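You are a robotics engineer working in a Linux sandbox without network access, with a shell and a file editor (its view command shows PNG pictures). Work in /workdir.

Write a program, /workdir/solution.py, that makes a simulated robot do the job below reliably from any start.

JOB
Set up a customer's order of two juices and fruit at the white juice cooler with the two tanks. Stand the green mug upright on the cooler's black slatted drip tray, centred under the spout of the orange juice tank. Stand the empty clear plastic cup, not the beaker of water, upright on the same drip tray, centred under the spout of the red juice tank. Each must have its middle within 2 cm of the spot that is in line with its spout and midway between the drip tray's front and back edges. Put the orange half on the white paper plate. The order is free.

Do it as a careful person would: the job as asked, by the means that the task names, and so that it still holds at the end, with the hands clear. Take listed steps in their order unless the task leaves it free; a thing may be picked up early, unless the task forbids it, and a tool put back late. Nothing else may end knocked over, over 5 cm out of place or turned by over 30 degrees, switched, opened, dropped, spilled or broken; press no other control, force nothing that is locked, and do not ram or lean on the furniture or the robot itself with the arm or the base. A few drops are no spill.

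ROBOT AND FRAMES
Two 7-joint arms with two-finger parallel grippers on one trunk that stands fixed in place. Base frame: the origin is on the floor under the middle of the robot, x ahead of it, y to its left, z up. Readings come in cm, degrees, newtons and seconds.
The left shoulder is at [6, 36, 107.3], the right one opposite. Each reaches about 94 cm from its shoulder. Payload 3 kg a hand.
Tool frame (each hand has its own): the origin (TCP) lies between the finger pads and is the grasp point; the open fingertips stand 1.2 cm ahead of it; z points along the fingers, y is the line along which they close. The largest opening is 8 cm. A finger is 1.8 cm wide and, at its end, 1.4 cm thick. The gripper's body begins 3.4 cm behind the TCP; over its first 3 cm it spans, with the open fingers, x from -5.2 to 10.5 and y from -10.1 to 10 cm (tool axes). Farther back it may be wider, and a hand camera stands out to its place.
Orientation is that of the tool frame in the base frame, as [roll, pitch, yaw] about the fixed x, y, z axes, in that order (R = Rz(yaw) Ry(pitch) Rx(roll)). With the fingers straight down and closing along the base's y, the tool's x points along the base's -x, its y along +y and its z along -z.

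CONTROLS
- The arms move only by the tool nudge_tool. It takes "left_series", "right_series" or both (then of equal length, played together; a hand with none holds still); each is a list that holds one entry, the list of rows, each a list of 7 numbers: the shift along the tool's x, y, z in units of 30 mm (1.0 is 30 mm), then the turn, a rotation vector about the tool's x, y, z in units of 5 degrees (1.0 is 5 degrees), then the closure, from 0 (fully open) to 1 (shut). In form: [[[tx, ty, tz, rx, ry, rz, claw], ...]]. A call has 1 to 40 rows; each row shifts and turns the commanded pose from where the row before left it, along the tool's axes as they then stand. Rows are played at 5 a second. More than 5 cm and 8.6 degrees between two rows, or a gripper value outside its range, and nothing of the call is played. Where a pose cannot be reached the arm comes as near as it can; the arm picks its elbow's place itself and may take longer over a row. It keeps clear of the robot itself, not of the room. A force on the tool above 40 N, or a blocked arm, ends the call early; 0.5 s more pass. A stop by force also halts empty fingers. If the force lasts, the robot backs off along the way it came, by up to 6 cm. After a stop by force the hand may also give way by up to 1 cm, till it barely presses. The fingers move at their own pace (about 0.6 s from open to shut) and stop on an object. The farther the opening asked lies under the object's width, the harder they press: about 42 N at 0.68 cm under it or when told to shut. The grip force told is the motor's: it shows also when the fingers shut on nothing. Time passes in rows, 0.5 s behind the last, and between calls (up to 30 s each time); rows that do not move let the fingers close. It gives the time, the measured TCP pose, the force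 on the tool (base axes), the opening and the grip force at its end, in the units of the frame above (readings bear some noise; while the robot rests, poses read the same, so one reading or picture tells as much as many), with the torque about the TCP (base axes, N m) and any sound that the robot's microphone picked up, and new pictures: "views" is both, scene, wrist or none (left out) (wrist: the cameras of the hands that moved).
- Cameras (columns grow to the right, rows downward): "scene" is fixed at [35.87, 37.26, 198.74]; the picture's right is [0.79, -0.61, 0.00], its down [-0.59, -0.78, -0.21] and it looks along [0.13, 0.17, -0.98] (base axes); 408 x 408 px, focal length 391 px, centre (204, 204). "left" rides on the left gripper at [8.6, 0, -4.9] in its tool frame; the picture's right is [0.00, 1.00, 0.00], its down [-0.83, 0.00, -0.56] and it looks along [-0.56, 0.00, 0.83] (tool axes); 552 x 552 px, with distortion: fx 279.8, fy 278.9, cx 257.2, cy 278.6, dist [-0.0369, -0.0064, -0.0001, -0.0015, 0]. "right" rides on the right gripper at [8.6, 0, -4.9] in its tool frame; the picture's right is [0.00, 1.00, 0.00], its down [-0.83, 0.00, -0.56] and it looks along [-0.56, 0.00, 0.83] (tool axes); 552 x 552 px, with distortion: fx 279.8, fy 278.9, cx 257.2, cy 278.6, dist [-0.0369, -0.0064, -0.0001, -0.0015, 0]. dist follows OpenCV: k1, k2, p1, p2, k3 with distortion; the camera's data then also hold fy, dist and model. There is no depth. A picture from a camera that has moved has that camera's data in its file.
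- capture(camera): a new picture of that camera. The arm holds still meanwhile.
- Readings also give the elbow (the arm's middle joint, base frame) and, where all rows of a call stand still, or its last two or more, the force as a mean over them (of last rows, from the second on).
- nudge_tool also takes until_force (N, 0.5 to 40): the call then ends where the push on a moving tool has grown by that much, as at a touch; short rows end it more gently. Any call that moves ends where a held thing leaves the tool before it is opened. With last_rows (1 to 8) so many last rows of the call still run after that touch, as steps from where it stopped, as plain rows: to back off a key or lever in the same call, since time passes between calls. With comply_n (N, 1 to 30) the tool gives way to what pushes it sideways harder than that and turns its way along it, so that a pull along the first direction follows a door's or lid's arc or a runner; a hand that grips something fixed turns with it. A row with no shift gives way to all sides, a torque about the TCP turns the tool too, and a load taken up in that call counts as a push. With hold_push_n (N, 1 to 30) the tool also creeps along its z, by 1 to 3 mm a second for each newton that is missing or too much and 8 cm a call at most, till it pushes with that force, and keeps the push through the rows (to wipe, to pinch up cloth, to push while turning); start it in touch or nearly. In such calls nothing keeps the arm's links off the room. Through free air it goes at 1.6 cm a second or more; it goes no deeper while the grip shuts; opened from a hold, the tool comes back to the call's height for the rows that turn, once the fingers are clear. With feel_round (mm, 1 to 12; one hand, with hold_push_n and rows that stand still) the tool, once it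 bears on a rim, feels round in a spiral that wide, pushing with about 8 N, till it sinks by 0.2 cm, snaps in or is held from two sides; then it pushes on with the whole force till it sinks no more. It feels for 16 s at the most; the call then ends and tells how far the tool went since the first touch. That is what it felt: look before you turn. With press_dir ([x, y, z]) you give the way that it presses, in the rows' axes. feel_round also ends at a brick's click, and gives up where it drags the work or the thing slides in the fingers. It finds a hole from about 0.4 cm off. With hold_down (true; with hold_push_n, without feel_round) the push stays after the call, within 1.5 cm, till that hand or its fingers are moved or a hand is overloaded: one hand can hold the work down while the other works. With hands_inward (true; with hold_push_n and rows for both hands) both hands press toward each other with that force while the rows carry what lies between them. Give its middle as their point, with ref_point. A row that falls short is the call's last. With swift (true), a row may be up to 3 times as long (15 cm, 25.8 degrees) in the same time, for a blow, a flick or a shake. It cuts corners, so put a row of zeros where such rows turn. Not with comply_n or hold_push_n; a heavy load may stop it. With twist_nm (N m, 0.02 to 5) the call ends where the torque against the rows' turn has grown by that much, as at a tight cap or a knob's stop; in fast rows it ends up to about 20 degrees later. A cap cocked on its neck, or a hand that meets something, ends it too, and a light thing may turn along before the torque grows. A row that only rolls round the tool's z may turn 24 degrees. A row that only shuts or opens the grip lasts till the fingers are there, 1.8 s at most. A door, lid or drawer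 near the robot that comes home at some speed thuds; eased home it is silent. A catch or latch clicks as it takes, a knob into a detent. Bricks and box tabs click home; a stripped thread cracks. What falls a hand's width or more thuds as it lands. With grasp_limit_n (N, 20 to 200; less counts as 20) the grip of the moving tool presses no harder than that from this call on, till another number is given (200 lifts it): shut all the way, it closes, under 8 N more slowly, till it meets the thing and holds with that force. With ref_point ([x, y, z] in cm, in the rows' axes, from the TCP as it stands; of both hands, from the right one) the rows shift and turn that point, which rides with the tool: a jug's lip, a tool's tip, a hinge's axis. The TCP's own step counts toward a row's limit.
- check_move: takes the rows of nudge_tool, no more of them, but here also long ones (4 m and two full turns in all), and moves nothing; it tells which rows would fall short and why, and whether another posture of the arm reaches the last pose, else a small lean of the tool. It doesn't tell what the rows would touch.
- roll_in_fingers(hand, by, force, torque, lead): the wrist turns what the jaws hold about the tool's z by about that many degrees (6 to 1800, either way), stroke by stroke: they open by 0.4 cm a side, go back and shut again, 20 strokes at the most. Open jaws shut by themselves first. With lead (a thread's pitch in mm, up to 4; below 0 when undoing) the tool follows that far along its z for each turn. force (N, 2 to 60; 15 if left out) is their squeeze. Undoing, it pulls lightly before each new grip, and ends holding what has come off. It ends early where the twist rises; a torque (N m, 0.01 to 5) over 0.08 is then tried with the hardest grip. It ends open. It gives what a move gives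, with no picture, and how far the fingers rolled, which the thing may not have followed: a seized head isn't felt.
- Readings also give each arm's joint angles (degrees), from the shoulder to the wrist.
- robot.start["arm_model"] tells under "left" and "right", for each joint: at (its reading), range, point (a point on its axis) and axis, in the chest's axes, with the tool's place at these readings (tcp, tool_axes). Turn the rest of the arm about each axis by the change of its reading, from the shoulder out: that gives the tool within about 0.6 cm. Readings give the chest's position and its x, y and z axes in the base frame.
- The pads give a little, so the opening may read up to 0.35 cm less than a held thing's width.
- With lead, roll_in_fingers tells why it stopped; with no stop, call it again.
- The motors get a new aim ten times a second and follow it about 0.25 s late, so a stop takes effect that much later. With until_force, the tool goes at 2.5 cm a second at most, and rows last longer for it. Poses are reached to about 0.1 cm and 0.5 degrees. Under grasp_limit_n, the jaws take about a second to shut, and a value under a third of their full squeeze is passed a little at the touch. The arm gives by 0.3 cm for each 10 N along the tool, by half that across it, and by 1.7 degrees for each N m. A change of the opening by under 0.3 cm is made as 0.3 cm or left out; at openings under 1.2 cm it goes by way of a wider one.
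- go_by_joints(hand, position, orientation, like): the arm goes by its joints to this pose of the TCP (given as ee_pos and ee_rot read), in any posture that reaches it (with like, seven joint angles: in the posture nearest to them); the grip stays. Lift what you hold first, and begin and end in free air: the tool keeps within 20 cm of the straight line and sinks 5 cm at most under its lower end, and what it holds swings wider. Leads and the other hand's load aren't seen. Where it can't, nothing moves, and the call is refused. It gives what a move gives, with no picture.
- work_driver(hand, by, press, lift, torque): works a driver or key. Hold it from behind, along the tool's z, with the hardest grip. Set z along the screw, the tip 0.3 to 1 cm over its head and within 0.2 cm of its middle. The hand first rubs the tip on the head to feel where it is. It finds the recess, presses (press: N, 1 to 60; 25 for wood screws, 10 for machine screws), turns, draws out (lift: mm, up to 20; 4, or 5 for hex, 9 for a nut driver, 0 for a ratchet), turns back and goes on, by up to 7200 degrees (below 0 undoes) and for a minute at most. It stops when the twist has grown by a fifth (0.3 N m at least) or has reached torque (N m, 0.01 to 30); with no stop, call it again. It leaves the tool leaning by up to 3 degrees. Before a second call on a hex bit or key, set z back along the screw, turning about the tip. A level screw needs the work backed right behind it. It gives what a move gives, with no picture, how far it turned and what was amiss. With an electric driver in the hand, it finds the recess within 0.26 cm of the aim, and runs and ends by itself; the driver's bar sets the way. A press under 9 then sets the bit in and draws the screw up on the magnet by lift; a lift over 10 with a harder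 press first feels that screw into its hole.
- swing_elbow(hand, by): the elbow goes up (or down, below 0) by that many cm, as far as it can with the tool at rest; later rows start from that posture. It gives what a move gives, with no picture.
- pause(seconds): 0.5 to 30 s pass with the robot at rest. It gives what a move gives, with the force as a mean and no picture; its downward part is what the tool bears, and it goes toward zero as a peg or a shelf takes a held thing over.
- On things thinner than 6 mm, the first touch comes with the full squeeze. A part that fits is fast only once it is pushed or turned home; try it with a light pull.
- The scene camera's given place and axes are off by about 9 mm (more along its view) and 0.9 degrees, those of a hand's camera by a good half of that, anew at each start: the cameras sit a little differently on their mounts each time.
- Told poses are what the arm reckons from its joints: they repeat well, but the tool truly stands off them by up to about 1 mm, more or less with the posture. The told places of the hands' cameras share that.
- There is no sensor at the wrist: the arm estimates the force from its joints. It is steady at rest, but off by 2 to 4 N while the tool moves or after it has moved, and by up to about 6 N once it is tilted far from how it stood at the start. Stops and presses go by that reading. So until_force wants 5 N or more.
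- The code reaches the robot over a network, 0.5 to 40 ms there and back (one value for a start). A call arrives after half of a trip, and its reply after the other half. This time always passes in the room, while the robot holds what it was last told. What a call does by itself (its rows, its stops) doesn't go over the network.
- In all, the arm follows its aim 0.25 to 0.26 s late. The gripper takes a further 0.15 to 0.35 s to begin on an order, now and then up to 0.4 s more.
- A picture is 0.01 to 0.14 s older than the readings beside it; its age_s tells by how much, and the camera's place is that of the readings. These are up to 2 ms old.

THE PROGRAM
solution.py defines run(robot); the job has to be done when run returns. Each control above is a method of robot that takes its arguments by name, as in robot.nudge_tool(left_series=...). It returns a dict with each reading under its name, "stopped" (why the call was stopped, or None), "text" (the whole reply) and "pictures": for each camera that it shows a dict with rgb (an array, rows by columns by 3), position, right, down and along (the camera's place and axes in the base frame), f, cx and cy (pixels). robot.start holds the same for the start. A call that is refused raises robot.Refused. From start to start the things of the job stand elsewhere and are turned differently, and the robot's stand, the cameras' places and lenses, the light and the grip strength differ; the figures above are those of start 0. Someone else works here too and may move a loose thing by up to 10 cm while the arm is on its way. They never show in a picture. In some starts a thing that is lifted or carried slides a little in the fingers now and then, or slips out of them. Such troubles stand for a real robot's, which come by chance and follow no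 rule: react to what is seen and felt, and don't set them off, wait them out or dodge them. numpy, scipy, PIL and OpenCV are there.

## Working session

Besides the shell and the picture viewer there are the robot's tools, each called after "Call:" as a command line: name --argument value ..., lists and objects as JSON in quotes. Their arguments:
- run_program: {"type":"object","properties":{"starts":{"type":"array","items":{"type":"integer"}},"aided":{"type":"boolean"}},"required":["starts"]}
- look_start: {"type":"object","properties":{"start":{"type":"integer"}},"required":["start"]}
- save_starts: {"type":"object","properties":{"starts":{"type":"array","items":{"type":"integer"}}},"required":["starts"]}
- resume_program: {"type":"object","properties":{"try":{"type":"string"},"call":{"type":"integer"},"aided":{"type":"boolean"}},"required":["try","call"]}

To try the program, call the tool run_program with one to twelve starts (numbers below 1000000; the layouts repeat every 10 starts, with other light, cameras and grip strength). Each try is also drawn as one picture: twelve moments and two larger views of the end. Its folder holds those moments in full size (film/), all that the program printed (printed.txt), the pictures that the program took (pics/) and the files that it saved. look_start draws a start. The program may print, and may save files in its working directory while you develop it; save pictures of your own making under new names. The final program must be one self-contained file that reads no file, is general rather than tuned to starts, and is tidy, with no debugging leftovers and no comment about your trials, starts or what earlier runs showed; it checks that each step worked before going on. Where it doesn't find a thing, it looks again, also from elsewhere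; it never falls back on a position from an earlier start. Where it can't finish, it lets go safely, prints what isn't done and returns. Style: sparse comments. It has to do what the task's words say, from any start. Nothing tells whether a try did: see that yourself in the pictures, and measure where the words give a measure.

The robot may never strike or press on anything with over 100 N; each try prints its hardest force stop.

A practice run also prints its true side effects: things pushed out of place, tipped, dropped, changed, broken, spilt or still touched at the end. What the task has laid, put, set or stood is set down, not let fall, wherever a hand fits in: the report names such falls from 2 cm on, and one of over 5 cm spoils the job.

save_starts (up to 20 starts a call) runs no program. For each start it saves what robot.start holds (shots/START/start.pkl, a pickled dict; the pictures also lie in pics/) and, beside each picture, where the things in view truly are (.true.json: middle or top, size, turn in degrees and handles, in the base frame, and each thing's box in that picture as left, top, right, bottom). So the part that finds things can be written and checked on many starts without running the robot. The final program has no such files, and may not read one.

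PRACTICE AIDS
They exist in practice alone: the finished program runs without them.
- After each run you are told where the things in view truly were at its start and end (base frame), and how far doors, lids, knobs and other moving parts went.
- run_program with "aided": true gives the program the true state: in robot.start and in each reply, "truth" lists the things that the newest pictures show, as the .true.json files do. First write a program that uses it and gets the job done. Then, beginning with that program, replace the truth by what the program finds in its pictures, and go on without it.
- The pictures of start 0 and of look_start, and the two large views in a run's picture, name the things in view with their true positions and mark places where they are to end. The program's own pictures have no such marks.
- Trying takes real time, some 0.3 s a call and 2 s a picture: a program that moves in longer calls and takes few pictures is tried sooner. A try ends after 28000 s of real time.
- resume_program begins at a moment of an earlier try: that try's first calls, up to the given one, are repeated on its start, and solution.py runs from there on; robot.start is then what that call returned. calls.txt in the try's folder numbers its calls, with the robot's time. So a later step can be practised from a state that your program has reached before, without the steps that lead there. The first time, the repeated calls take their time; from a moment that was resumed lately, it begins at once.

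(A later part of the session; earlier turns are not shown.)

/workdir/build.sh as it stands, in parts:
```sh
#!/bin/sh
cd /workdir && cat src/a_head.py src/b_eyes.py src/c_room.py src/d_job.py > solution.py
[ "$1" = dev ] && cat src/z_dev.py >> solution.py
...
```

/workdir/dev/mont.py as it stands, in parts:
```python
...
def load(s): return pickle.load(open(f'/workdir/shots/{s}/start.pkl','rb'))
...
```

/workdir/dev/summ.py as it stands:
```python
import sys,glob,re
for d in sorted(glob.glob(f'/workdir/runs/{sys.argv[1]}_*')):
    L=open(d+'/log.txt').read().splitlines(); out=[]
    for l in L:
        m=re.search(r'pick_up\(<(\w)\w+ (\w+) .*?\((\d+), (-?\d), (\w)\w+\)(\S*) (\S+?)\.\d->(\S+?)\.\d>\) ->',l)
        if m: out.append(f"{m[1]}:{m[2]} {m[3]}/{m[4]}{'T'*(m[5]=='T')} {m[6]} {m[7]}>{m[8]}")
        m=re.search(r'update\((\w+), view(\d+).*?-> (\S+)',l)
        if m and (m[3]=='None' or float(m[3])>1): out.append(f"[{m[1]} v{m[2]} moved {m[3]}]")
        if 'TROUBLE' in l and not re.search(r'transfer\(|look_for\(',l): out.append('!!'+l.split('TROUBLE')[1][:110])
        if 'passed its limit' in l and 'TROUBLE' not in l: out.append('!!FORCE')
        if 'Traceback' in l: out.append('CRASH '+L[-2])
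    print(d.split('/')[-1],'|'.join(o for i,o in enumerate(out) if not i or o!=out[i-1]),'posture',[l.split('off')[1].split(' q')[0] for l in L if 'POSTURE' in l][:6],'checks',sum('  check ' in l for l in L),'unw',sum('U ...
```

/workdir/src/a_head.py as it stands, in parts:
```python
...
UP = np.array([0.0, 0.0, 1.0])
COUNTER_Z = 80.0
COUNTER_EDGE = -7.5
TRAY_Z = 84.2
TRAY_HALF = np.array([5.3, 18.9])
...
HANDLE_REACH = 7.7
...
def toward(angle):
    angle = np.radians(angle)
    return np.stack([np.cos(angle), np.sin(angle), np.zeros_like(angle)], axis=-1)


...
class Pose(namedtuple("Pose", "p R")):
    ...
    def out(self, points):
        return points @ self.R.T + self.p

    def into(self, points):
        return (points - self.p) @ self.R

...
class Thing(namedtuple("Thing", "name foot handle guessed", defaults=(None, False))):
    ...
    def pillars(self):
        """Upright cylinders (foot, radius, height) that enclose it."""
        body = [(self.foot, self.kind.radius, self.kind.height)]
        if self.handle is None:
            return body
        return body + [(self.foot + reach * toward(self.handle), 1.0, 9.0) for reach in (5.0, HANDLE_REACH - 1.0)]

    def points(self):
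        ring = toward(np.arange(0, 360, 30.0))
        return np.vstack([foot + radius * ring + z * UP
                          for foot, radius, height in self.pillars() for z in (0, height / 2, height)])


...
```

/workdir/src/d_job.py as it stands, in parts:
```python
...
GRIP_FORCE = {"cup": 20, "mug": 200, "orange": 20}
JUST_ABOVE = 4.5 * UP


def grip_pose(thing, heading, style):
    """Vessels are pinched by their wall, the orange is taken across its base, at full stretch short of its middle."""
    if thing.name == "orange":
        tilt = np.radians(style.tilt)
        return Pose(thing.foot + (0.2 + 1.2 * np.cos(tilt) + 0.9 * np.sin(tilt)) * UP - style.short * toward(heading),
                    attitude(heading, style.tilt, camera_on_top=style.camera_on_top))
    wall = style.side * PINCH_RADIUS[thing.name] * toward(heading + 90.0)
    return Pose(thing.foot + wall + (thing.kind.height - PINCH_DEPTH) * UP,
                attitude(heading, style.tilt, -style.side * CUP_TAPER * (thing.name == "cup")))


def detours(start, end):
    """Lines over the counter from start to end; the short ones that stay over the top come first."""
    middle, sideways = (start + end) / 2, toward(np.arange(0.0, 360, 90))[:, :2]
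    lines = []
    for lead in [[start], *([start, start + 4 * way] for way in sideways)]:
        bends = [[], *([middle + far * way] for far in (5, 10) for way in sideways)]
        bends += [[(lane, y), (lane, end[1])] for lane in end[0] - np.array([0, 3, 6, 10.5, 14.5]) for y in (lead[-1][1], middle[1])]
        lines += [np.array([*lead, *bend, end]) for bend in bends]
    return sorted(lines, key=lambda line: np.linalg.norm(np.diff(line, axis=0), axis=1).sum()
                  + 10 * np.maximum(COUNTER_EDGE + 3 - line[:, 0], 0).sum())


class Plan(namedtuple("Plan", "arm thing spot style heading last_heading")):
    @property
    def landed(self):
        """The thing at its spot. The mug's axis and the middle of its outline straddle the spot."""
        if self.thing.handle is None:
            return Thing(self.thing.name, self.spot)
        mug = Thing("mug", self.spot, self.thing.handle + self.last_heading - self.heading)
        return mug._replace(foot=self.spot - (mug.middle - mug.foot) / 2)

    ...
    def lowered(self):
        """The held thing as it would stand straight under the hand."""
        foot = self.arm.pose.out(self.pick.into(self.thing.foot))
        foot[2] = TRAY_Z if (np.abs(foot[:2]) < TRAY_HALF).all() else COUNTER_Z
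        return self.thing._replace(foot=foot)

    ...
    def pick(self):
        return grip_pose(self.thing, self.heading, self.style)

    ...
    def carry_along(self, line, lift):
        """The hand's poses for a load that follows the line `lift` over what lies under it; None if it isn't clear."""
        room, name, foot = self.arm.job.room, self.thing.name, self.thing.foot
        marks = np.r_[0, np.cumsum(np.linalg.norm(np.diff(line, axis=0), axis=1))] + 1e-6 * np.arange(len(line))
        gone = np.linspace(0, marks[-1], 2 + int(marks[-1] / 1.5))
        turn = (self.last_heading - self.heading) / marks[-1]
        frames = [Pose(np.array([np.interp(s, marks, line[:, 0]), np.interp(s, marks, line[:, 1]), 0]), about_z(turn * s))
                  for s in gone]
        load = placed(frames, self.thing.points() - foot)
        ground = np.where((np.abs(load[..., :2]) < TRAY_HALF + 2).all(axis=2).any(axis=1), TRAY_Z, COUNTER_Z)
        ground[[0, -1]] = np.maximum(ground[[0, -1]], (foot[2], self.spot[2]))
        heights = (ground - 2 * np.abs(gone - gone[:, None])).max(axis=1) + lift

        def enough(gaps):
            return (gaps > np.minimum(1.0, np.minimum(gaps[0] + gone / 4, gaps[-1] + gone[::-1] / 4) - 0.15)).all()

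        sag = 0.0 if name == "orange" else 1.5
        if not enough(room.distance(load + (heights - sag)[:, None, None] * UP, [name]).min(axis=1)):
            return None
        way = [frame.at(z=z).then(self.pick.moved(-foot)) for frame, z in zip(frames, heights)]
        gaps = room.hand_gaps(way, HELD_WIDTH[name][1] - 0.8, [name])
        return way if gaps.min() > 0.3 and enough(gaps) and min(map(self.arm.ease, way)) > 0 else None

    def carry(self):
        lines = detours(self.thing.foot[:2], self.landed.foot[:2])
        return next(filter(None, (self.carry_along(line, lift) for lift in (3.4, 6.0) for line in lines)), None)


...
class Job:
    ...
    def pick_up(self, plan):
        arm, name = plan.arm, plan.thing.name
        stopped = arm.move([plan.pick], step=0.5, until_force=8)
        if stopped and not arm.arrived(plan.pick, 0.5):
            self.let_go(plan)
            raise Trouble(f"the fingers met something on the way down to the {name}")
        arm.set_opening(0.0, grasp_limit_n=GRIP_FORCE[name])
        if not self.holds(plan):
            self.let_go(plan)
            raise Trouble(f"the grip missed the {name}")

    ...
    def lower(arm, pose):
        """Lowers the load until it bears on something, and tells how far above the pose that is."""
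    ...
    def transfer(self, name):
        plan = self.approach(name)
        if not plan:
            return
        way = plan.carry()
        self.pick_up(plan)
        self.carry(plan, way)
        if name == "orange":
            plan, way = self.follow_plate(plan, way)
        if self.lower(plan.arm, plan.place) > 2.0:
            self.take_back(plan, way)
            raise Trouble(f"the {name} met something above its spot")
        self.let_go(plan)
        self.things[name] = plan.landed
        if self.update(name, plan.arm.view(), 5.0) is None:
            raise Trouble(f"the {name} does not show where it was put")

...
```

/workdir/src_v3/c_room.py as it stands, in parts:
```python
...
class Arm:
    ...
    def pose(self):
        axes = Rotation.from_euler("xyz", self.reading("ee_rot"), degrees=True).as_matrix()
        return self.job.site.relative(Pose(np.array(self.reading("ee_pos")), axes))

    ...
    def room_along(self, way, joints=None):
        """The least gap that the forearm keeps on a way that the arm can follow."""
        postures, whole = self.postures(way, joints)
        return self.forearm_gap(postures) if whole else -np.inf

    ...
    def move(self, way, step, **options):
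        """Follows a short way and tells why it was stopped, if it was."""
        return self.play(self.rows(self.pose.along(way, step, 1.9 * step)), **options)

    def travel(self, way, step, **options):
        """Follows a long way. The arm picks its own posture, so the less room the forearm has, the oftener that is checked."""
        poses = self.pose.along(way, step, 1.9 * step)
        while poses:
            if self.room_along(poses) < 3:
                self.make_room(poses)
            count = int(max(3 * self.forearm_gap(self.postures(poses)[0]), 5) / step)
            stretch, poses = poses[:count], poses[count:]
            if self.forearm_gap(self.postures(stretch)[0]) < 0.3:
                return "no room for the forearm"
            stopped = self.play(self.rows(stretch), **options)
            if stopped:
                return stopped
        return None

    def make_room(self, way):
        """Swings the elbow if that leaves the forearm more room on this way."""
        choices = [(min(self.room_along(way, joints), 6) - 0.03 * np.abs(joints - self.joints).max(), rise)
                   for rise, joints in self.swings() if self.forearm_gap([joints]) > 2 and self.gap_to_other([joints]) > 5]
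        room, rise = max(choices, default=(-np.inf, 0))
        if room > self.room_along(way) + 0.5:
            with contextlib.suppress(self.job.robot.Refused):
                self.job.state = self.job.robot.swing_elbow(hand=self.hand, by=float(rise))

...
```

```bash
cd /workdir && python3 - <<'E'
def sub(f,a,b):
    s=open(f).read(); assert s.count(a)==1,(f,a,s.count(a)); open(f,'w').write(s.replace(a,b))
A,C,D='src/a_head.py','src/c_room.py','src/d_job.py'
sub(A,'''        return body + [(self.foot + reach * toward(self.handle), 1.0, 9.0) for reach in (5.0, HANDLE_REACH - 1.0)]''',
'''        return body + [(self.foot + reach * toward(self.handle) + 2 * UP, 1.0, 7.0) for reach in (5.0, HANDLE_REACH - 1.0)]''')
sub(C,'''            if self.room_along(poses) < 3:
                self.make_room(poses)
''','''            self.make_room(poses)
''')
sub(C,'''        """Swings the elbow if that leaves the forearm more room on this way."""
''','''        """Swings the elbow if the forearm has little room on this way and that leaves it more."""
        present = self.room_along(way)
        if present > 3:
            return
''')
sub(C,"        if room > self.room_along(way) + 0.5:","        if room > present + 0.5:")
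s=open(D).read(); i=s.index('def detours'); j=s.index('class Plan(')
s=s[:i]+'''def detours(start, end):
    """Lines from start to end, each with a height to carry at; short and low ones that stay over the counter come first."""
    def cost(choice):
        line, lift = choice
        overhang = np.maximum(COUNTER_EDGE + 3 - line[:, 0], 0).sum()
        return np.linalg.norm(np.diff(line, axis=0), axis=1).sum() + 10 * overhang + 6 * lift

    middle, sideways = (start + end) / 2, toward(np.arange(0.0, 360, 90))[:, :2]
    lanes = end[0] - np.array([0, 3, 6, 10.5, 14.5])
    lines = []
    for lead in [[start], *([start, start + 4 * way] for way in sideways)]:
        bends = [[], *([middle + far * way] for far in (5, 10) for way in sideways)]
        bends += [[(lane, y), (lane, end[1])] for lane in lanes for y in (lead[-1][1], middle[1])]
        lines += [np.array([*lead, *bend, end]) for bend in bends]
    return sorted(itertools.product(lines, LIFTS), key=cost)


'''+s[j:]
open(D,'w').write(s)
sub(D,'''JUST_ABOVE = 4.5 * UP
''','''JUST_ABOVE = 4.5 * UP
LIFTS = (2.4, 3.4, 6.0)
''')
sub(D,'''        ground = np.where((np.abs(load[..., :2]) < TRAY_HALF + 2).all(axis=2).any(axis=1), TRAY_Z, COUNTER_Z)
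''','''        ground = (ground_at(load, 2.0) - load[..., 2]).max(axis=1)
''')
sub(D,'''        sag = 0.0 if name == "orange" else 1.5
''','''        sag = 0.0 if name == "orange" else 1.2
''')
sub(D,'''        lines = detours(self.thing.foot[:2], self.landed.foot[:2])
        return next(filter(None, (self.carry_along(line, lift) for lift in (3.4, 6.0) for line in lines)), None)
''','''        choices = detours(self.thing.foot[:2], self.landed.foot[:2])
        return next(filter(None, itertools.starmap(self.carry_along, choices)), None)

    def aloft(self, pose):
        """Whether the load is well above anything that it could stand on, with the hand at this pose."""
        foot = pose.out(self.pick.into(self.thing.foot))
        return foot[2] > ground_at(foot, -2.5) + 3.7
''')
sub(D,'''        foot[2] = TRAY_Z if (np.abs(foot[:2]) < TRAY_HALF).all() else COUNTER_Z
''','''        foot[2] = ground_at(foot)
''')
sub(D,'''def grip_pose(thing''','''def ground_at(points, margin=0.0):
    return np.where((np.abs(points[..., :2]) < TRAY_HALF + margin).all(axis=-1), TRAY_Z, COUNTER_Z)


def grip_pose(thing''')
sub(D,'''        arm, name = plan.arm, plan.thing.name
        stopped = arm.move(way[:1], 1.0) or arm.travel(way[1:], 2.0, until_force=10)
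''','''        """Follows the way with the load, and feels its way wherever that is close over the counter or the tray."""
        arm, name = plan.arm, plan.thing.name
        stopped = arm.move(way[:1], 1.0)
        for aloft, poses in itertools.groupby(way[1:], plan.aloft):
            stopped = stopped or arm.travel(list(poses), 2.0, **({} if aloft else {"until_force": 10}))
''')
sub(D,'''        if self.lower(plan.arm, plan.place) > 2.0:''','''        plan.arm.make_room([plan.place])
        if self.lower(plan.arm, plan.place) > 2.0:''')
E
./build.sh dev && cd dev && cat t23.py && OMP_NUM_THREADS=1 timeout 560 python3 t23.py 0 20 2>&1 | cut -c1-200
```

```text
1532 solution.py
from fake import *
import io,contextlib
for seed in range(int(sys.argv[1]),int(sys.argv[2]),int(sys.argv[3]) if len(sys.argv)>3 else 1):
    t=time.time(); sim=Sim(seed%10,np.random.default_rng(seed),10 if seed>=10 else 0); job=sim.job; sim.drift=float(sys.argv[4]) if len(sys.argv)>4 else 0; plans=[]
    pu=job.pick_up
    def pick(plan): plans.append(f"{plan.arm.hand[0]}{plan.thing.name[0]}{plan.style.tilt}/{plan.style.side:+d}{'T'*plan.style.camera_on_top}/{plan.heading:.0f}>{plan.last_heading:.0f}"); pu(plan)
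    job.pick_up=pick; out=io.StringIO()
    with contextlib.redirect_stdout(out):
        try: job.work()
        except Trouble as e: print('giving up',e)
        job.finish()
    lines=[l for l in out.getvalue().splitlines() if not l.startswith('Done')]
    print(seed,*plans,f"calls {sim.calls} worst {sim.worst:.1f} rows {sim.rows} unw {sim.unw} {time.time()-t:.0f}s",'' if all(a.parked for a in job.arms) else 'UNPARKED',*sim.notes,*dict.fromkeys(lines),flush=True)
0 lc30/+1/0>15 lm30/+1/15>30 lo0/+0/8>0 calls 57 worst 6.1 rows 379 unw 1 6s 
1 rc38/-1/-30>-30 rm30/+1/30>30 lo25/+0T/8>0 calls 61 worst 7.7 rows 472 unw 4 9s 
2 lc30/+1/15>15 lm30/+1/15>30 lo18/+0/0>0 calls 55 worst 6.5 rows 381 unw 2 6s 
3 rc30/+1/15>15 lm30/+1/0>15 lo25/+0T/-8>-8 calls 64 worst 8.2 rows 486 unw 4 6s 
4 rc30/+1/-30>15 lm38/-1/-75>-45 lo25/+0T/-30>-30 calls 66 worst 8.4 rows 472 unw 4 9s 
5 rc30/+1/15>15 lm30/+1/15>30 lo46/+0T/-30>-22 calls 64 worst 5.3 rows 463 unw 4 6s 
6 rc38/-1/-60>-30 lm30/+1/15>30 lo18/+0/0>0 calls 62 worst 4.5 rows 449 unw 3 8s 
7 rc30/-1/-30>-15 lm30/+1/15>30 lo0/+0/22>22 calls 67 worst 4.5 rows 428 unw 8 11s  far unwind far unwind far unwind far unwind far unwind far unwind
8 rc30/-1/0>-15 lm30/+1/15>15 lo0/+0/0>0 calls 63 worst 5.2 rows 428 unw 4 6s 
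9 rc30/+1/-15>15 lm30/+1/30>30 lo25/+0T/30>0 calls 63 worst 6.0 rows 455 unw 5 6s 
10 lc30/+1/0>15 lm30/+1/15>30 lo0/+0/8>0 calls 60 worst 6.1 rows 384 unw 1 6s  moved plate [ 4. 70.]
11 rc38/-1/-30>-30 rm30/+1/30>30 lo25/+0T/8>0 calls 63 worst 7.7 rows 479 unw 4 12s  moved cup [ 0. 35.]
12 lc30/+1/15>15 lm30/+1/15>30 lo0/+0/8>0 calls 57 worst 6.5 rows 385 unw 2 7s  moved orange [24. 70.]
13 rc30/+1/15>15 lm30/+1/0>15 lo25/+0T/-8>-8 calls 67 worst 8.2 rows 490 unw 5 7s  moved plate [ 7. 69.]
14 rc30/+1/15>15 lm38/-1/-75>-45 lo25/+0T/-30>-30 calls 69 worst 5.0 rows 485 unw 4 10s  moved cup [-1. 33.]
15 rc30/+1/15>15 lm30/+1/15>30 lo46/+0T/-30>-22 calls 67 worst 5.3 rows 467 unw 3 6s  moved plate [ 4. 73.]
16 rc38/-1/-60>-30 lm30/+1/15>30 lo25/+0T/-15>-15 calls 69 worst 4.5 rows 501 unw 4 10s  moved orange [32. 59.]
17 rc30/-1/-30>-15 lm30/+1/15>30 lo0/+0/22>22 calls 69 worst 4.5 rows 432 unw 8 13s  moved orange [22. 60.] far unwind far unwind far unwind far unwind far unwind far unwind
18 rc30/-1/0>-15 lm30/+1/15>15 lo0/+0/0>0 calls 66 worst 5.2 rows 432 unw 4 7s  moved plate [ 9. 73.]
19 rc30/+1/-15>15 lm30/+1/30>30 lo25/+0T/-15>-15 calls 65 worst 7.1 rows 466 unw 5 7s  moved orange [23. 77.]
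```

Call:
run_program --starts '[63,65,68,69,70,71,72,73]' --aided true

```text
start 63: the program ran to its end; ended at 205 s after 102 calls; force stops 0; side effects: none; picture: runs/016_start63/film.png
truly, at the start (base frame, cm): mug middle [83.6, 3.3, 84.7], turned -90.0 degrees; left juice cooler drip tray top [71.5, -17.0, 84.2], turned -90.0 degrees; clear drink cup middle [68.0, 12.1, 84.8], turned 11.0 degrees; right juice cooler drip tray top [71.5, -37.0, 84.2], turned -90.0 degrees; orange half middle [90.2, 16.2, 81.7], turned -12.0 degrees; paper plate middle [75.4, 43.8, 80.9], turned 73.0 degrees; left juice cooler paddle middle [75.6, -17.0, 103.6], turned to -0.0 degrees (shut 0.0, open 22.0)
truly, at the end (base frame, cm): mug middle [72.5, -17.2, 88.9], turned -74.0 degrees; left juice cooler drip tray top [71.5, -17.0, 84.2], turned -90.0 degrees; clear drink cup middle [72.3, -37.0, 89.0], turned 16.0 degrees; right juice cooler drip tray top [71.5, -37.0, 84.2], turned -90.0 degrees; orange half middle [74.8, 43.8, 82.1], turned -15.0 degrees; paper plate middle [75.4, 43.8, 80.9], turned 73.0 degrees
truly, parts that move: left juice cooler paddle turns from 0 (shut) to 22 (open) degrees: -0 at the start, -0 to -0 on the way, -0 at the end; right juice cooler paddle turns from 0 (shut) to 22 (open) degrees: -0 at the start, -0 to -0 on the way, -0 at the end; kettle switch turns from 0 (shut) to 14 (open) degrees: 0 at the start, 0 to 0 on the way, 0 at the end; kettle lid turns from 0 (shut) to 82 (open) degrees: -0 at the start, -0 to -0 on the way, -0 at the end; bun steamer power switch turns from -24 (shut) to 24 (open) degrees: -24 at the start, -24 to -24 on the way, -24 at the end; bun steamer door turns from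 0 (shut) to 110 (open) degrees: 0 at the start, 0 to 0 on the way, 0 at the end
Done: the cup is under the red juice's spout.
Done: the mug is under the orange juice's spout.
Done: the orange is on the plate.

start 65: the program ran to its end; ended at 211 s after 119 calls; force stops 0; side effects: none; picture: runs/016_start65/film.png
truly, at the start (base frame, cm): mug middle [59.8, 13.0, 84.7], turned -90.0 degrees; left juice cooler drip tray top [56.5, -17.0, 84.2], turned -90.0 degrees; clear drink cup middle [55.4, -2.0, 84.8], turned -103.0 degrees; right juice cooler drip tray top [56.5, -37.0, 84.2], turned -90.0 degrees; orange half middle [94.7, 28.6, 81.7], turned 113.0 degrees; paper plate middle [64.3, 47.7, 80.9], turned 129.0 degrees; left juice cooler paddle middle [60.6, -17.0, 103.6], turned to -0.0 degrees (shut 0.0, open 22.0); right juice cooler paddle middle [60.6, -37.0, 103.6], turned to -0.0 degrees (shut 0.0, open 22.0); teaspoon middle [81.0, 3.0, 80.7], turned -180.0 degrees
truly, at the end (base frame, cm): mug middle [56.3, -17.8, 88.9], turned -71.0 degrees; left juice cooler drip tray top [56.5, -17.0, 84.2], turned -90.0 degrees; clear drink cup middle [55.8, -37.1, 89.0], turned -55.0 degrees; right juice cooler drip tray top [56.5, -37.0, 84.2], turned -90.0 degrees; orange half middle [63.9, 47.8, 82.1], turned 113.0 degrees; paper plate middle [64.2, 47.8, 80.9], turned 130.0 degrees; right juice cooler paddle middle [60.6, -37.0, 103.6], turned to -0.0 degrees (shut 0.0, open 22.0)
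truly, parts that move: left juice cooler paddle turns from 0 (shut) to 22 (open) degrees: -0 at the start, -0 to -0 on the way, -0 at the end; right juice cooler paddle turns from 0 (shut) to 22 (open) degrees: -0 at the start, -0 to -0 on the way, -0 at the end; kettle switch turns from 0 (shut) to 14 (open) degrees: 0 at the start, 0 to 0 on the way, 0 at the end; kettle lid turns from 0 (shut) to 82 (open) degrees: -0 at the start, -0 to -0 on the way, -0 at the end; bun steamer power switch turns from -24 (shut) to 24 (open) degrees: -24 at the start, -24 to -24 on the way, -24 at the end; bun steamer door turns from 0 (shut) to 110 (open) degrees: 0 at the start, 0 to 0 on the way, 0 at the end
Done: the cup is under the red juice's spout.
Done: the mug is under the orange juice's spout.
Done: the orange is on the plate.

start 68: the program ran to its end; ended at 193 s after 100 calls; force stops 0; side effects: none; picture: runs/016_start68/film.png
truly, at the start (base frame, cm): mug middle [83.7, 14.3, 84.7], turned -90.0 degrees; left juice cooler drip tray top [71.5, -12.0, 84.2], turned -90.0 degrees; clear drink cup middle [73.4, 14.9, 84.8], turned -84.0 degrees; right juice cooler drip tray top [71.5, -32.0, 84.2], turned -90.0 degrees; orange half middle [70.1, 31.4, 81.7], turned 32.0 degrees; paper plate middle [76.1, 51.9, 80.9], turned -48.0 degrees; left juice cooler paddle middle [75.5, -12.0, 103.6], turned to -0.0 degrees (shut 0.0, open 22.0); right juice cooler paddle middle [75.5, -32.0, 103.6], turned to -0.0 degrees (shut 0.0, open 22.0)
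truly, at the end (base frame, cm): mug middle [72.0, -12.5, 88.9], turned -73.0 degrees; left juice cooler drip tray top [71.5, -12.0, 84.2], turned -90.0 degrees; clear drink cup middle [71.6, -32.1, 89.0], turned -97.0 degrees; right juice cooler drip tray top [71.5, -32.0, 84.2], turned -90.0 degrees; orange half middle [76.2, 52.2, 82.1], turned 27.0 degrees; paper plate middle [76.1, 51.9, 80.9], turned -48.0 degrees
truly, parts that move: left juice cooler paddle turns from 0 (shut) to 22 (open) degrees: -0 at the start, -0 to -0 on the way, -0 at the end; right juice cooler paddle turns from 0 (shut) to 22 (open) degrees: -0 at the start, -0 to -0 on the way, -0 at the end; kettle switch turns from 0 (shut) to 14 (open) degrees: 0 at the start, 0 to 0 on the way, 0 at the end; kettle lid turns from 0 (shut) to 82 (open) degrees: -0 at the start, -0 to -0 on the way, -0 at the end; bun steamer power switch turns from -24 (shut) to 24 (open) degrees: -24 at the start, -24 to -24 on the way, -24 at the end; bun steamer door turns from 0 (shut) to 110 (open) degrees: 0 at the start, 0 to 0 on the way, 0 at the end
Done: the cup is under the red juice's spout.
Done: the mug is under the orange juice's spout.
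Done: the orange is on the plate.

start 69: the program ran to its end; ended at 189 s after 97 calls; force stops 0; side effects: none; picture: runs/016_start69/film.png
truly, at the start (base frame, cm): mug middle [68.8, 29.1, 84.7], turned -90.0 degrees; left juice cooler drip tray top [66.5, -12.0, 84.2], turned -90.0 degrees; clear drink cup middle [68.7, 3.1, 84.8], turned 11.0 degrees; right juice cooler drip tray top [66.5, -32.0, 84.2], turned -90.0 degrees; orange half middle [90.5, 45.5, 81.7], turned -124.0 degrees; paper plate middle [75.1, 48.6, 80.9], turned -88.0 degrees; left juice cooler paddle middle [70.6, -12.0, 103.6], turned to -0.0 degrees (shut 0.0, open 22.0); right juice cooler paddle middle [70.6, -32.0, 103.6], turned to -0.0 degrees (shut 0.0, open 22.0)
truly, at the end (base frame, cm): mug middle [66.9, -13.2, 88.9], turned -60.0 degrees; left juice cooler drip tray top [66.5, -12.0, 84.2], turned -90.0 degrees; clear drink cup middle [66.5, -32.3, 89.0], turned 40.0 degrees; right juice cooler drip tray top [66.5, -32.0, 84.2], turned -90.0 degrees; orange half middle [74.8, 48.6, 82.1], turned -124.0 degrees; paper plate middle [75.1, 48.6, 80.9], turned -88.0 degrees
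truly, parts that move: left juice cooler paddle turns from 0 (shut) to 22 (open) degrees: -0 at the start, -0 to -0 on the way, -0 at the end; right juice cooler paddle turns from 0 (shut) to 22 (open) degrees: -0 at the start, -0 to -0 on the way, -0 at the end; kettle lid turns from 0 (shut) to 82 (open) degrees: -0 at the start, -0 to -0 on the way, -0 at the end; kettle switch turns from 0 (shut) to 14 (open) degrees: 0 at the start, 0 to 0 on the way, 0 at the end; bun steamer power switch turns from -24 (shut) to 24 (open) degrees: -24 at the start, -24 to -24 on the way, -24 at the end; bun steamer door turns from 0 (shut) to 110 (open) degrees: 0 at the start, 0 to 0 on the way, 0 at the end
Done: the cup is under the red juice's spout.
Done: the mug is under the orange juice's spout.
Done: the orange is on the plate.

start 70: the program ran to its end; ended at 242 s after 140 calls; force stops 0; side effects: none; picture: runs/016_start70/film.png
truly, at the start (base frame, cm): mug middle [53.8, 70.5, 84.7], turned -45.0 degrees; left juice cooler drip tray top [62.6, 45.6, 84.2], turned -45.0 degrees; clear drink cup middle [52.2, 55.2, 84.8], turned 37.0 degrees; right juice cooler drip tray top [76.7, 31.5, 84.2], turned -45.0 degrees; orange half middle [40.9, 103.0, 81.7], turned -91.0 degrees; paper plate middle [25.7, 87.3, 80.9], turned -85.0 degrees; left juice cooler paddle middle [65.4, 48.5, 103.6], turned to -0.0 degrees (shut 0.0, open 22.0); right juice cooler paddle middle [79.6, 34.3, 103.6], turned to -0.0 degrees (shut 0.0, open 22.0)
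truly, at the end (base frame, cm): mug middle [62.9, 44.8, 88.9], turned -9.0 degrees; left juice cooler drip tray top [62.6, 45.6, 84.2], turned -45.0 degrees; clear drink cup middle [76.9, 31.0, 89.0], turned 22.0 degrees; right juice cooler drip tray top [76.7, 31.5, 84.2], turned -45.0 degrees; left juice cooler paddle middle [65.4, 48.5, 103.6], turned to -0.0 degrees (shut 0.0, open 22.0)
truly, parts that move: left juice cooler paddle turns from 0 (shut) to 22 (open) degrees: -0 at the start, -0 to -0 on the way, -0 at the end; right juice cooler paddle turns from 0 (shut) to 22 (open) degrees: -0 at the start, -0 to -0 on the way, -0 at the end; kettle lid turns from 0 (shut) to 82 (open) degrees: -0 at the start, -0 to -0 on the way, -0 at the end; kettle switch turns from 0 (shut) to 14 (open) degrees: 0 at the start, 0 to 0 on the way, 0 at the end; bun steamer power switch turns from -24 (shut) to 24 (open) degrees: -24 at the start, -24 to -24 on the way, -24 at the end; bun steamer door turns from 0 (shut) to 110 (open) degrees: 0 at the start, 0 to 0 on the way, 0 at the end; fourth cardboard box front flap turns from -90 (shut) to 60 (open) degrees: 6 at the start, 6 to 6 on the way, 6 at the end; fourth cardboard box right flap turns from -90 (shut) to 60 (open) degrees: 5 at the start, 5 to 5 on the way, 5 at the end
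Looking again: the cup could not be carried through (no room for the forearm).
Done: the cup is under the red juice's spout.
Done: the mug is under the orange juice's spout.
Done: the orange is on the plate.

start 71: the program ran to its end; ended at 199 s after 101 calls; force stops 0; side effects: none; picture: runs/016_start71/film.png
truly, at the start (base frame, cm): mug middle [57.0, 23.4, 84.7], turned -90.0 degrees; left juice cooler drip tray top [61.5, -22.0, 84.2], turned -90.0 degrees; clear drink cup middle [59.1, -0.7, 84.8], turned -81.0 degrees; right juice cooler drip tray top [61.5, -42.0, 84.2], turned -90.0 degrees; orange half middle [91.9, 34.5, 81.7], turned -134.0 degrees; paper plate middle [79.9, 15.7, 80.9], turned -12.0 degrees; left juice cooler paddle middle [65.6, -22.0, 103.6], turned to -0.0 degrees (shut 0.0, open 22.0); right juice cooler paddle middle [65.6, -42.0, 103.6], turned to -0.0 degrees (shut 0.0, open 22.0)
truly, at the end (base frame, cm): mug middle [61.6, -22.7, 88.9], turned -87.0 degrees; left juice cooler drip tray top [61.5, -22.0, 84.2], turned -90.0 degrees; clear drink cup middle [61.6, -42.0, 89.0], turned -112.0 degrees; right juice cooler drip tray top [61.5, -42.0, 84.2], turned -90.0 degrees; orange half middle [80.0, 15.7, 82.1], turned -149.0 degrees; paper plate middle [79.9, 15.7, 80.9], turned -12.0 degrees; right juice cooler paddle middle [65.6, -42.0, 103.6], turned to -0.0 degrees (shut 0.0, open 22.0)
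truly, parts that move: left juice cooler paddle turns from 0 (shut) to 22 (open) degrees: -0 at the start, -0 to -0 on the way, -0 at the end; right juice cooler paddle turns from 0 (shut) to 22 (open) degrees: -0 at the start, -0 to -0 on the way, -0 at the end; kettle switch turns from 0 (shut) to 14 (open) degrees: 0 at the start, 0 to 0 on the way, 0 at the end; kettle lid turns from 0 (shut) to 82 (open) degrees: -0 at the start, -0 to -0 on the way, -0 at the end; bun steamer power switch turns from -24 (shut) to 24 (open) degrees: -24 at the start, -24 to -24 on the way, -24 at the end; bun steamer door turns from 0 (shut) to 110 (open) degrees: 0 at the start, 0 to 0 on the way, 0 at the end
Done: the cup is under the red juice's spout.
Done: the mug is under the orange juice's spout.
Done: the orange is on the plate.

start 72: the program ran to its end; ended at 180 s after 94 calls; force stops 0; side effects: none; picture: runs/016_start72/film.png
truly, at the start (base frame, cm): mug middle [49.1, 71.9, 84.7], turned -45.0 degrees; left juice cooler drip tray top [62.6, 45.6, 84.2], turned -45.0 degrees; clear drink cup middle [49.5, 52.2, 84.8], turned 43.0 degrees; right juice cooler drip tray top [76.7, 31.5, 84.2], turned -45.0 degrees; orange half middle [42.3, 103.5, 81.7], turned 167.0 degrees; paper plate middle [18.5, 94.9, 80.9], turned 88.0 degrees; left juice cooler paddle middle [65.4, 48.5, 103.6], turned to -0.0 degrees (shut 0.0, open 22.0); right juice cooler paddle middle [79.6, 34.3, 103.6], turned to -0.0 degrees (shut 0.0, open 22.0)
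truly, at the end (base frame, cm): mug middle [63.6, 45.4, 88.9], turned -28.0 degrees; left juice cooler drip tray top [62.6, 45.6, 84.2], turned -45.0 degrees; clear drink cup middle [77.5, 31.7, 89.0], turned 60.0 degrees; right juice cooler drip tray top [76.7, 31.5, 84.2], turned -45.0 degrees; orange half middle [18.9, 95.0, 82.1], turned 167.0 degrees; paper plate middle [18.5, 94.9, 80.9], turned 88.0 degrees; left juice cooler paddle middle [65.4, 48.5, 103.6], turned to -0.0 degrees (shut 0.0, open 22.0)
truly, parts that move: left juice cooler paddle turns from 0 (shut) to 22 (open) degrees: -0 at the start, -0 to -0 on the way, -0 at the end; right juice cooler paddle turns from 0 (shut) to 22 (open) degrees: -0 at the start, -0 to -0 on the way, -0 at the end; kettle lid turns from 0 (shut) to 82 (open) degrees: -0 at the start, -0 to -0 on the way, -0 at the end; kettle switch turns from 0 (shut) to 14 (open) degrees: 0 at the start, 0 to 0 on the way, 0 at the end; bun steamer power switch turns from -24 (shut) to 24 (open) degrees: -24 at the start, -24 to -24 on the way, -24 at the end; bun steamer door turns from 0 (shut) to 110 (open) degrees: 0 at the start, 0 to 0 on the way, 0 at the end; fourth cardboard box front flap turns from -90 (shut) to 60 (open) degrees: 6 at the start, 6 to 6 on the way, 6 at the end; fourth cardboard box right flap turns from -90 (shut) to 60 (open) degrees: 5 at the start, 5 to 5 on the way, 5 at the end
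Done: the cup is under the red juice's spout.
Done: the mug is under the orange juice's spout.
Done: the orange is on the plate.

start 73: the program ran to its end; ended at 202 s after 98 calls; force stops 0; side effects: none; picture: runs/016_start73/film.png
truly, at the start (base frame, cm): mug middle [83.6, 3.3, 84.7], turned -90.0 degrees; left juice cooler drip tray top [71.5, -17.0, 84.2], turned -90.0 degrees; clear drink cup middle [68.0, 12.1, 84.8], turned 11.0 degrees; right juice cooler drip tray top [71.5, -37.0, 84.2], turned -90.0 degrees; orange half middle [90.2, 16.2, 81.7], turned -12.0 degrees; paper plate middle [75.4, 43.8, 80.9], turned 73.0 degrees; left juice cooler paddle middle [75.6, -17.0, 103.6], turned to -0.0 degrees (shut 0.0, open 22.0); right juice cooler paddle middle [75.6, -37.0, 103.6], turned to -0.0 degrees (shut 0.0, open 22.0)
truly, at the end (base frame, cm): mug middle [71.6, -17.5, 88.9], turned -73.0 degrees; left juice cooler drip tray top [71.5, -17.0, 84.2], turned -90.0 degrees; clear drink cup middle [71.7, -36.8, 89.0], turned 10.0 degrees; right juice cooler drip tray top [71.5, -37.0, 84.2], turned -90.0 degrees; orange half middle [74.9, 43.9, 82.1], turned -12.0 degrees; paper plate middle [75.4, 43.8, 80.9], turned 73.0 degrees
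truly, parts that move: left juice cooler paddle turns from 0 (shut) to 22 (open) degrees: -0 at the start, -0 to -0 on the way, -0 at the end; right juice cooler paddle turns from 0 (shut) to 22 (open) degrees: -0 at the start, -0 to -0 on the way, -0 at the end; kettle switch turns from 0 (shut) to 14 (open) degrees: 0 at the start, 0 to 0 on the way, 0 at the end; kettle lid turns from 0 (shut) to 82 (open) degrees: -0 at the start, -0 to -0 on the way, -0 at the end; bun steamer power switch turns from -24 (shut) to 24 (open) degrees: -24 at the start, -24 to -24 on the way, -24 at the end; bun steamer door turns from 0 (shut) to 110 (open) degrees: 0 at the start, 0 to 0 on the way, 0 at the end
Done: the cup is under the red juice's spout.
Done: the mug is under the orange juice's spout.
Done: the orange is on the plate.
```

```bash
cd /workdir && python3 dev/summ.py 016 && cut -c1-230 runs/016_start70/log.txt | awk '/survey\(/{f=1} f' | head -62
```

```text
016_start63 r:cup 30/1  15>15|l:mug 30/1  0>15|l:orange 25/0T  -7>-7 posture [' 20 gap 9.6'] checks 0 unw 5 swing 0 noroom 0 [205/491] END cup 0.21 mug 1.06 orange 0.63
016_start65 [cup v10 moved 6.51]|r:cup 30/-1  -60>-15|l:mug 30/1  15>30|l:orange 46/0T s1.3 -22>-22|[plate v22 moved 1.10] posture [' 13 gap 15.9'] checks 6 unw 2 swing 0 noroom 0 [211/524] END cup 0.14 mug 1.08 orange 0.57
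016_start68 r:cup 30/-1  0>-15|l:mug 30/1  15>30|l:orange 0/0  0>0 posture [] checks 0 unw 5 swing 0 noroom 0 [193/483] END cup 0.03 mug 1.02 orange 0.78
016_start69 r:cup 30/1  -15>15|l:mug 30/-1  -60>-30|l:orange 25/0T  0>0 posture [' 17 gap 32.8', ' 26 gap 20.5'] checks 0 unw 4 swing 0 noroom 0 [189/451] END cup 0.25 mug 0.98 orange 0.93
016_start70 [cup v10 moved 5.93]|l:cup 38/-1  -30>-30|!! the cup could not be carried through (no room for the forearm)|l:cup 38/-1  -15>-30|l:mug 30/-1  -60>-30|l:orange 0/0  0>0 posture [' 1 gap 1.9', ' 13 gap 18.0'] checks 0 unw 2 swing 2 noroom 1 [242/622] END cup 0.22 mug 1.24 orange 0.63
016_start71 r:cup 30/1  45>15|r:mug 30/1  30>30|l:orange 25/0T  15>0 posture [] checks 0 unw 4 swing 0 noroom 0 [199/492] END cup 0.17 mug 1.08 orange 0.57
016_start72 l:cup 30/1  15>15|l:mug 30/1  15>30|l:orange 18/0  0>0 posture [' 96 gap 18.8'] checks 4 unw 7 swing 0 noroom 0 [180/433] END cup 0.46 mug 1.15 orange 1.02
016_start73 r:cup 30/1  15>15|l:mug 30/1  0>15|l:orange 25/0T  -7>-7 posture [' 19 gap 9.8'] checks 0 unw 5 swing 0 noroom 0 [202/496] END cup 0.16 mug 0.98 orange 1.06
[24/71] survey((view7, view7, view7)) -> None plate [ 2.9 66.2 80. ] None TRUE [ 3.17 65.88 80.  ] h None tilt 0; orange [24.9 66.2 80. ] None TRUE [25.01 66.38 80.  ] h None tilt 0; mug [10.9 35.8 80. ] -85.0 TRUE [11.36 36.08 80
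[24/87]     choose(cup) -> (<left cup [-0.7 24.2 80. ] h None (30, 1, False) 0.0->15.0>, (P[  4.8  49.3 105.9], P[-2.7 27.5 99. ]))
[24/90]       left 3 rows -> [ 12.4  71.1 112.8] w 3.64 F [2.0, 0.0, -1.1]  
[36/95]       left 10 rows -> [  1.6  40.  102.9] w 3.64 F [0.3, 0.1, 1.1]  
[39/98]       left 4 rows -> [-2.8 27.5 99. ] w 3.64 F [-0.8, 1.0, -2.2]  
[41/99]     update(cup, view8) -> 0.34 now [-0.97 24.41 80.  ] h None miss 34.68 TRUE [-0.51 24.41 80.  ] h None tilt 0
[41/107]       left 7 rows -> [-0.9 27.8 92.6] w 3.64 F [1.7, 0.0, -0.1]  
[44/111]       left 2 rows -> [-2.9 27.7 98.9] w 3.64 F [0.7, 0.8, -1.0]  
[46/114]     choose(cup) -> (<left cup [-1.  24.4 80. ] h None (30, 1, False) 15.0->15.0>, (P[-3.3 27.4 99. ], P[-3.8 27.1 99. ]))
[46/118]       left 3 rows -> [-2.9 27.7 98.9] w 3.64 F [-0.3, 0.1, 0.3]  
[47/120]       left 2 rows -> [-3.7 27.2 99. ] w 3.64 F [0.3, -0.1, -0.5]  
[48/121]     update(cup, view10) -> 5.93 now [ 4.29 27.13 80.  ] h None miss 37.62 TRUE [ 4.28 27.27 80.  ] h None tilt 0
[48/123]     choose(cup) -> (<left cup [ 4.3 27.1 80. ] h None (38, -1, False) -30.0->-30.0>, (P[-1.4 26.2 99. ], P[ 0.9 25.3 99. ]))
[48/125]       left 3 rows -> [-3.7 27.1 99. ] w 3.64 F [1.0, -0.7, 1.4]  
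[50/130]       left 8 rows -> [ 0.8 25.2 99. ] w 3.64 F [1.6, -0.4, 1.2]  
[52/131]     update(cup, view11) -> 0.60 now [ 3.77 27.42 80.  ] h None miss 37.84 TRUE [ 4.28 27.27 80.  ] h None tilt 0
[52/139]       left 7 rows -> [ 2.1 24.6 92.4] w 3.64 F [1.8, 1.5, 0.2]  
[56/140]   approach(cup) -> <left cup [ 3.8 27.4 80. ] h None (38, -1, False) -30.0->-30.0>
[56/145]       left 9 rows -> [ 2.1 24.6 88. ] w 3.64 F [1.7, 2.0, 0.4]  
[58/153]       left 3 rows -> [ 2.1 24.6 88. ] w 0.48 F [3.7, -0.9, -0.1]  
[61/153]   pick_up(<left cup [ 3.8 27.4 80. ] h None (38, -1, False) -30.0->-30.0>) -> None
[61/156]       left 3 rows -> [ 2.1 24.6 90.4] w 0.48 F [2.4, -0.8, -1.0]  
[62/164]       left 4 rows -> [-1.7 22.4 91.6] w 0.48 F [2.7, 2.1, 0.1]  
[65/170]       left 7 rows -> [-1.6 13.6 94.6] w 0.48 F [-0.2, 0.9, -2.0]  
[67/175]       left 2 rows -> [-1.6 10.8 94.6] w 0.48 F [0.3, 0.5, 0.9]  
[69/179]       left 2 rows -> [-1.8  7.7 94.6] w 0.48 F [4.0, 0.2, -0.7]  
[70/184]       left 2 rows -> [-1.6  4.8 94.6] w 0.48 F [0.2, 1.4, -0.8]  
[72/189]       left 2 rows -> [-1.7  1.8 94.6] w 0.48 F [-0.5, -0.3, 0.3]  
[74/193]       left 2 rows -> [-1.6 -1.1 94.6] w 0.48 F [0.6, 1.0, -0.2]  
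[76/198]       left 2 rows -> [-1.7 -4.1 94.6] w 0.48 F [1.6, 2.1, 0.1]  
[78/203]       left 2 rows -> [-1.6 -7.  94.6] w 0.48 F [0.8, -0.6, -0.3]  
[79/203]       NOROOM left [  12.   38.    4.   85.  132.  -33. -117.]
[79/206]       left 3 rows -> [-1.7 -2.6 94.6] w 0.48 F [0.9, 0.0, 0.0]  
[80/209]       left 3 rows -> [-1.5  1.9 94.6] w 0.48 F [1.1, 0.6, -2.8]  
[82/211]       left 3 rows -> [-1.7  6.3 94.6] w 0.48 F [2.7, 1.0, -0.6]  
[83/214]       left 3 rows -> [-1.7 10.6 94.6] w 0.48 F [0.9, 1.3, 0.2]  
[84/218]       left 3 rows -> [-1.6 15.2 94.6] w 0.48 F [0.9, 0.6, -2.3]  
[85/221]       left 3 rows -> [-1.7 19.5 94.6] w 0.48 F [0.7, -0.1, 0.2]  
[86/224]       left 3 rows -> [-1.6 22.  92.7] w 0.48 F [-0.5, 0.0, -0.7]  
[87/224]       POSTURE off 1 gap 1.9 q [  50.   14.  -59.  137.  132.    2. -124.] pred [  51.   14.  -61.  137.  132.    3. -123.] True
[87/228]       SWING left -7.7 [49.6, 13.8, -59.4, 137.1, 132.1, 2.1, -123.8] -> [75.0, 44.2, -83.4, 145.3, 115.8, 27.8, -87.4] dz -7.7 
[89/232]       left 5 rows -> [ 0.7 24.5 90.4] w 0.48 F [1.0, -0.3, -1.1]  
[90/235]       SWING left -16.2 [65.9, 47.5, -79.3, 143.2, 120.1, 32.8, -92.9] -> [72.2, 79.7, -84.3, 147.3, 124.9, 58.1, -75.5] dz -15.3 
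[92/237]       left 1 rows -> [ 2.2 24.5 90.4] w 0.48 F [1.3, 0.6, -1.6]  
[92/244]       left 13 rows -> [ 2.2 24.7 88.2] w 0.48 F [0.8, 1.4, -0.1] stopped in row 11 (left hand): touch 
[95/244]   lower -> 0.19
[95/247]       left 3 rows -> [ 2.2 24.7 88.2] w 3.58 F [0.9, 1.3, -0.5]  
[97/250]       left 5 rows -> [ 2.1 24.7 92.7] w 3.58 F [2.2, -1.5, -1.6]  
[98/250]       let_go(<left cup [ 3.8 27.4 80. ] h None (38, -1, False) -30.0->-30.0>) -> None
[98/250]     take_back(<left cup [ 3.8 27.4 80. ] h None (38, -1, False) -30.0->-30.0>, [29]) -> None
[98/250]   carry(<left cup [ 3.8 27.4 80. ] h None (38, -1, False) -30.0->-30.0>, [29]) TROUBLE the cup could not be carried through (no room for the forearm)
[98/250] transfer(cup) TROUBLE the cup could not be carried through (no room for the forearm)
[98/254]       left 6 rows -> [ -7.1  27.4 100.8] w 3.58 F [0.9, 0.5, 0.4]  
[100/254]   look([ 3.8 27.4 83. ], 0, (10, 25, 0), 28) -> view13
[100/255]   update(cup, view13) -> 0.31 now [ 4.1  27.25 80.  ] h None miss 37.71 TRUE [ 3.93 27.34 80.  ] h None tilt 0
[100/255] look_for(cup) -> None
[100/258]     choose(cup) -> (<left cup [ 4.1 27.3 80. ] h None (38, -1, False) -15.0->-30.0>, (P[-2.9 26.  99.9], P[ 1.3 24.6 99. ]))
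[100/260]       left 3 rows -> [ -7.2  27.4 100.8] w 3.58 F [1.3, 0.8, -0.5]  
[102/263]       left 4 rows -> [ 1.4 24.6 98.9] w 3.58 F [0.8, -0.8, -1.0]  
[103/264]     update(cup, view14) -> 0.27 now [ 3.94 27.47 80.  ] h None miss 37.91 TRUE [ 3.93 27.34 80.  ] h None tilt 0
[103/270]       left 7 rows -> [ 3.  24.3 92.6] w 3.58 F [2.4, -0.3, -1.0]  
[107/271]   approach(cup) -> <left cup [ 3.9 27.5 80. ] h None (38, -1, False) -15.0->-30.0>
```

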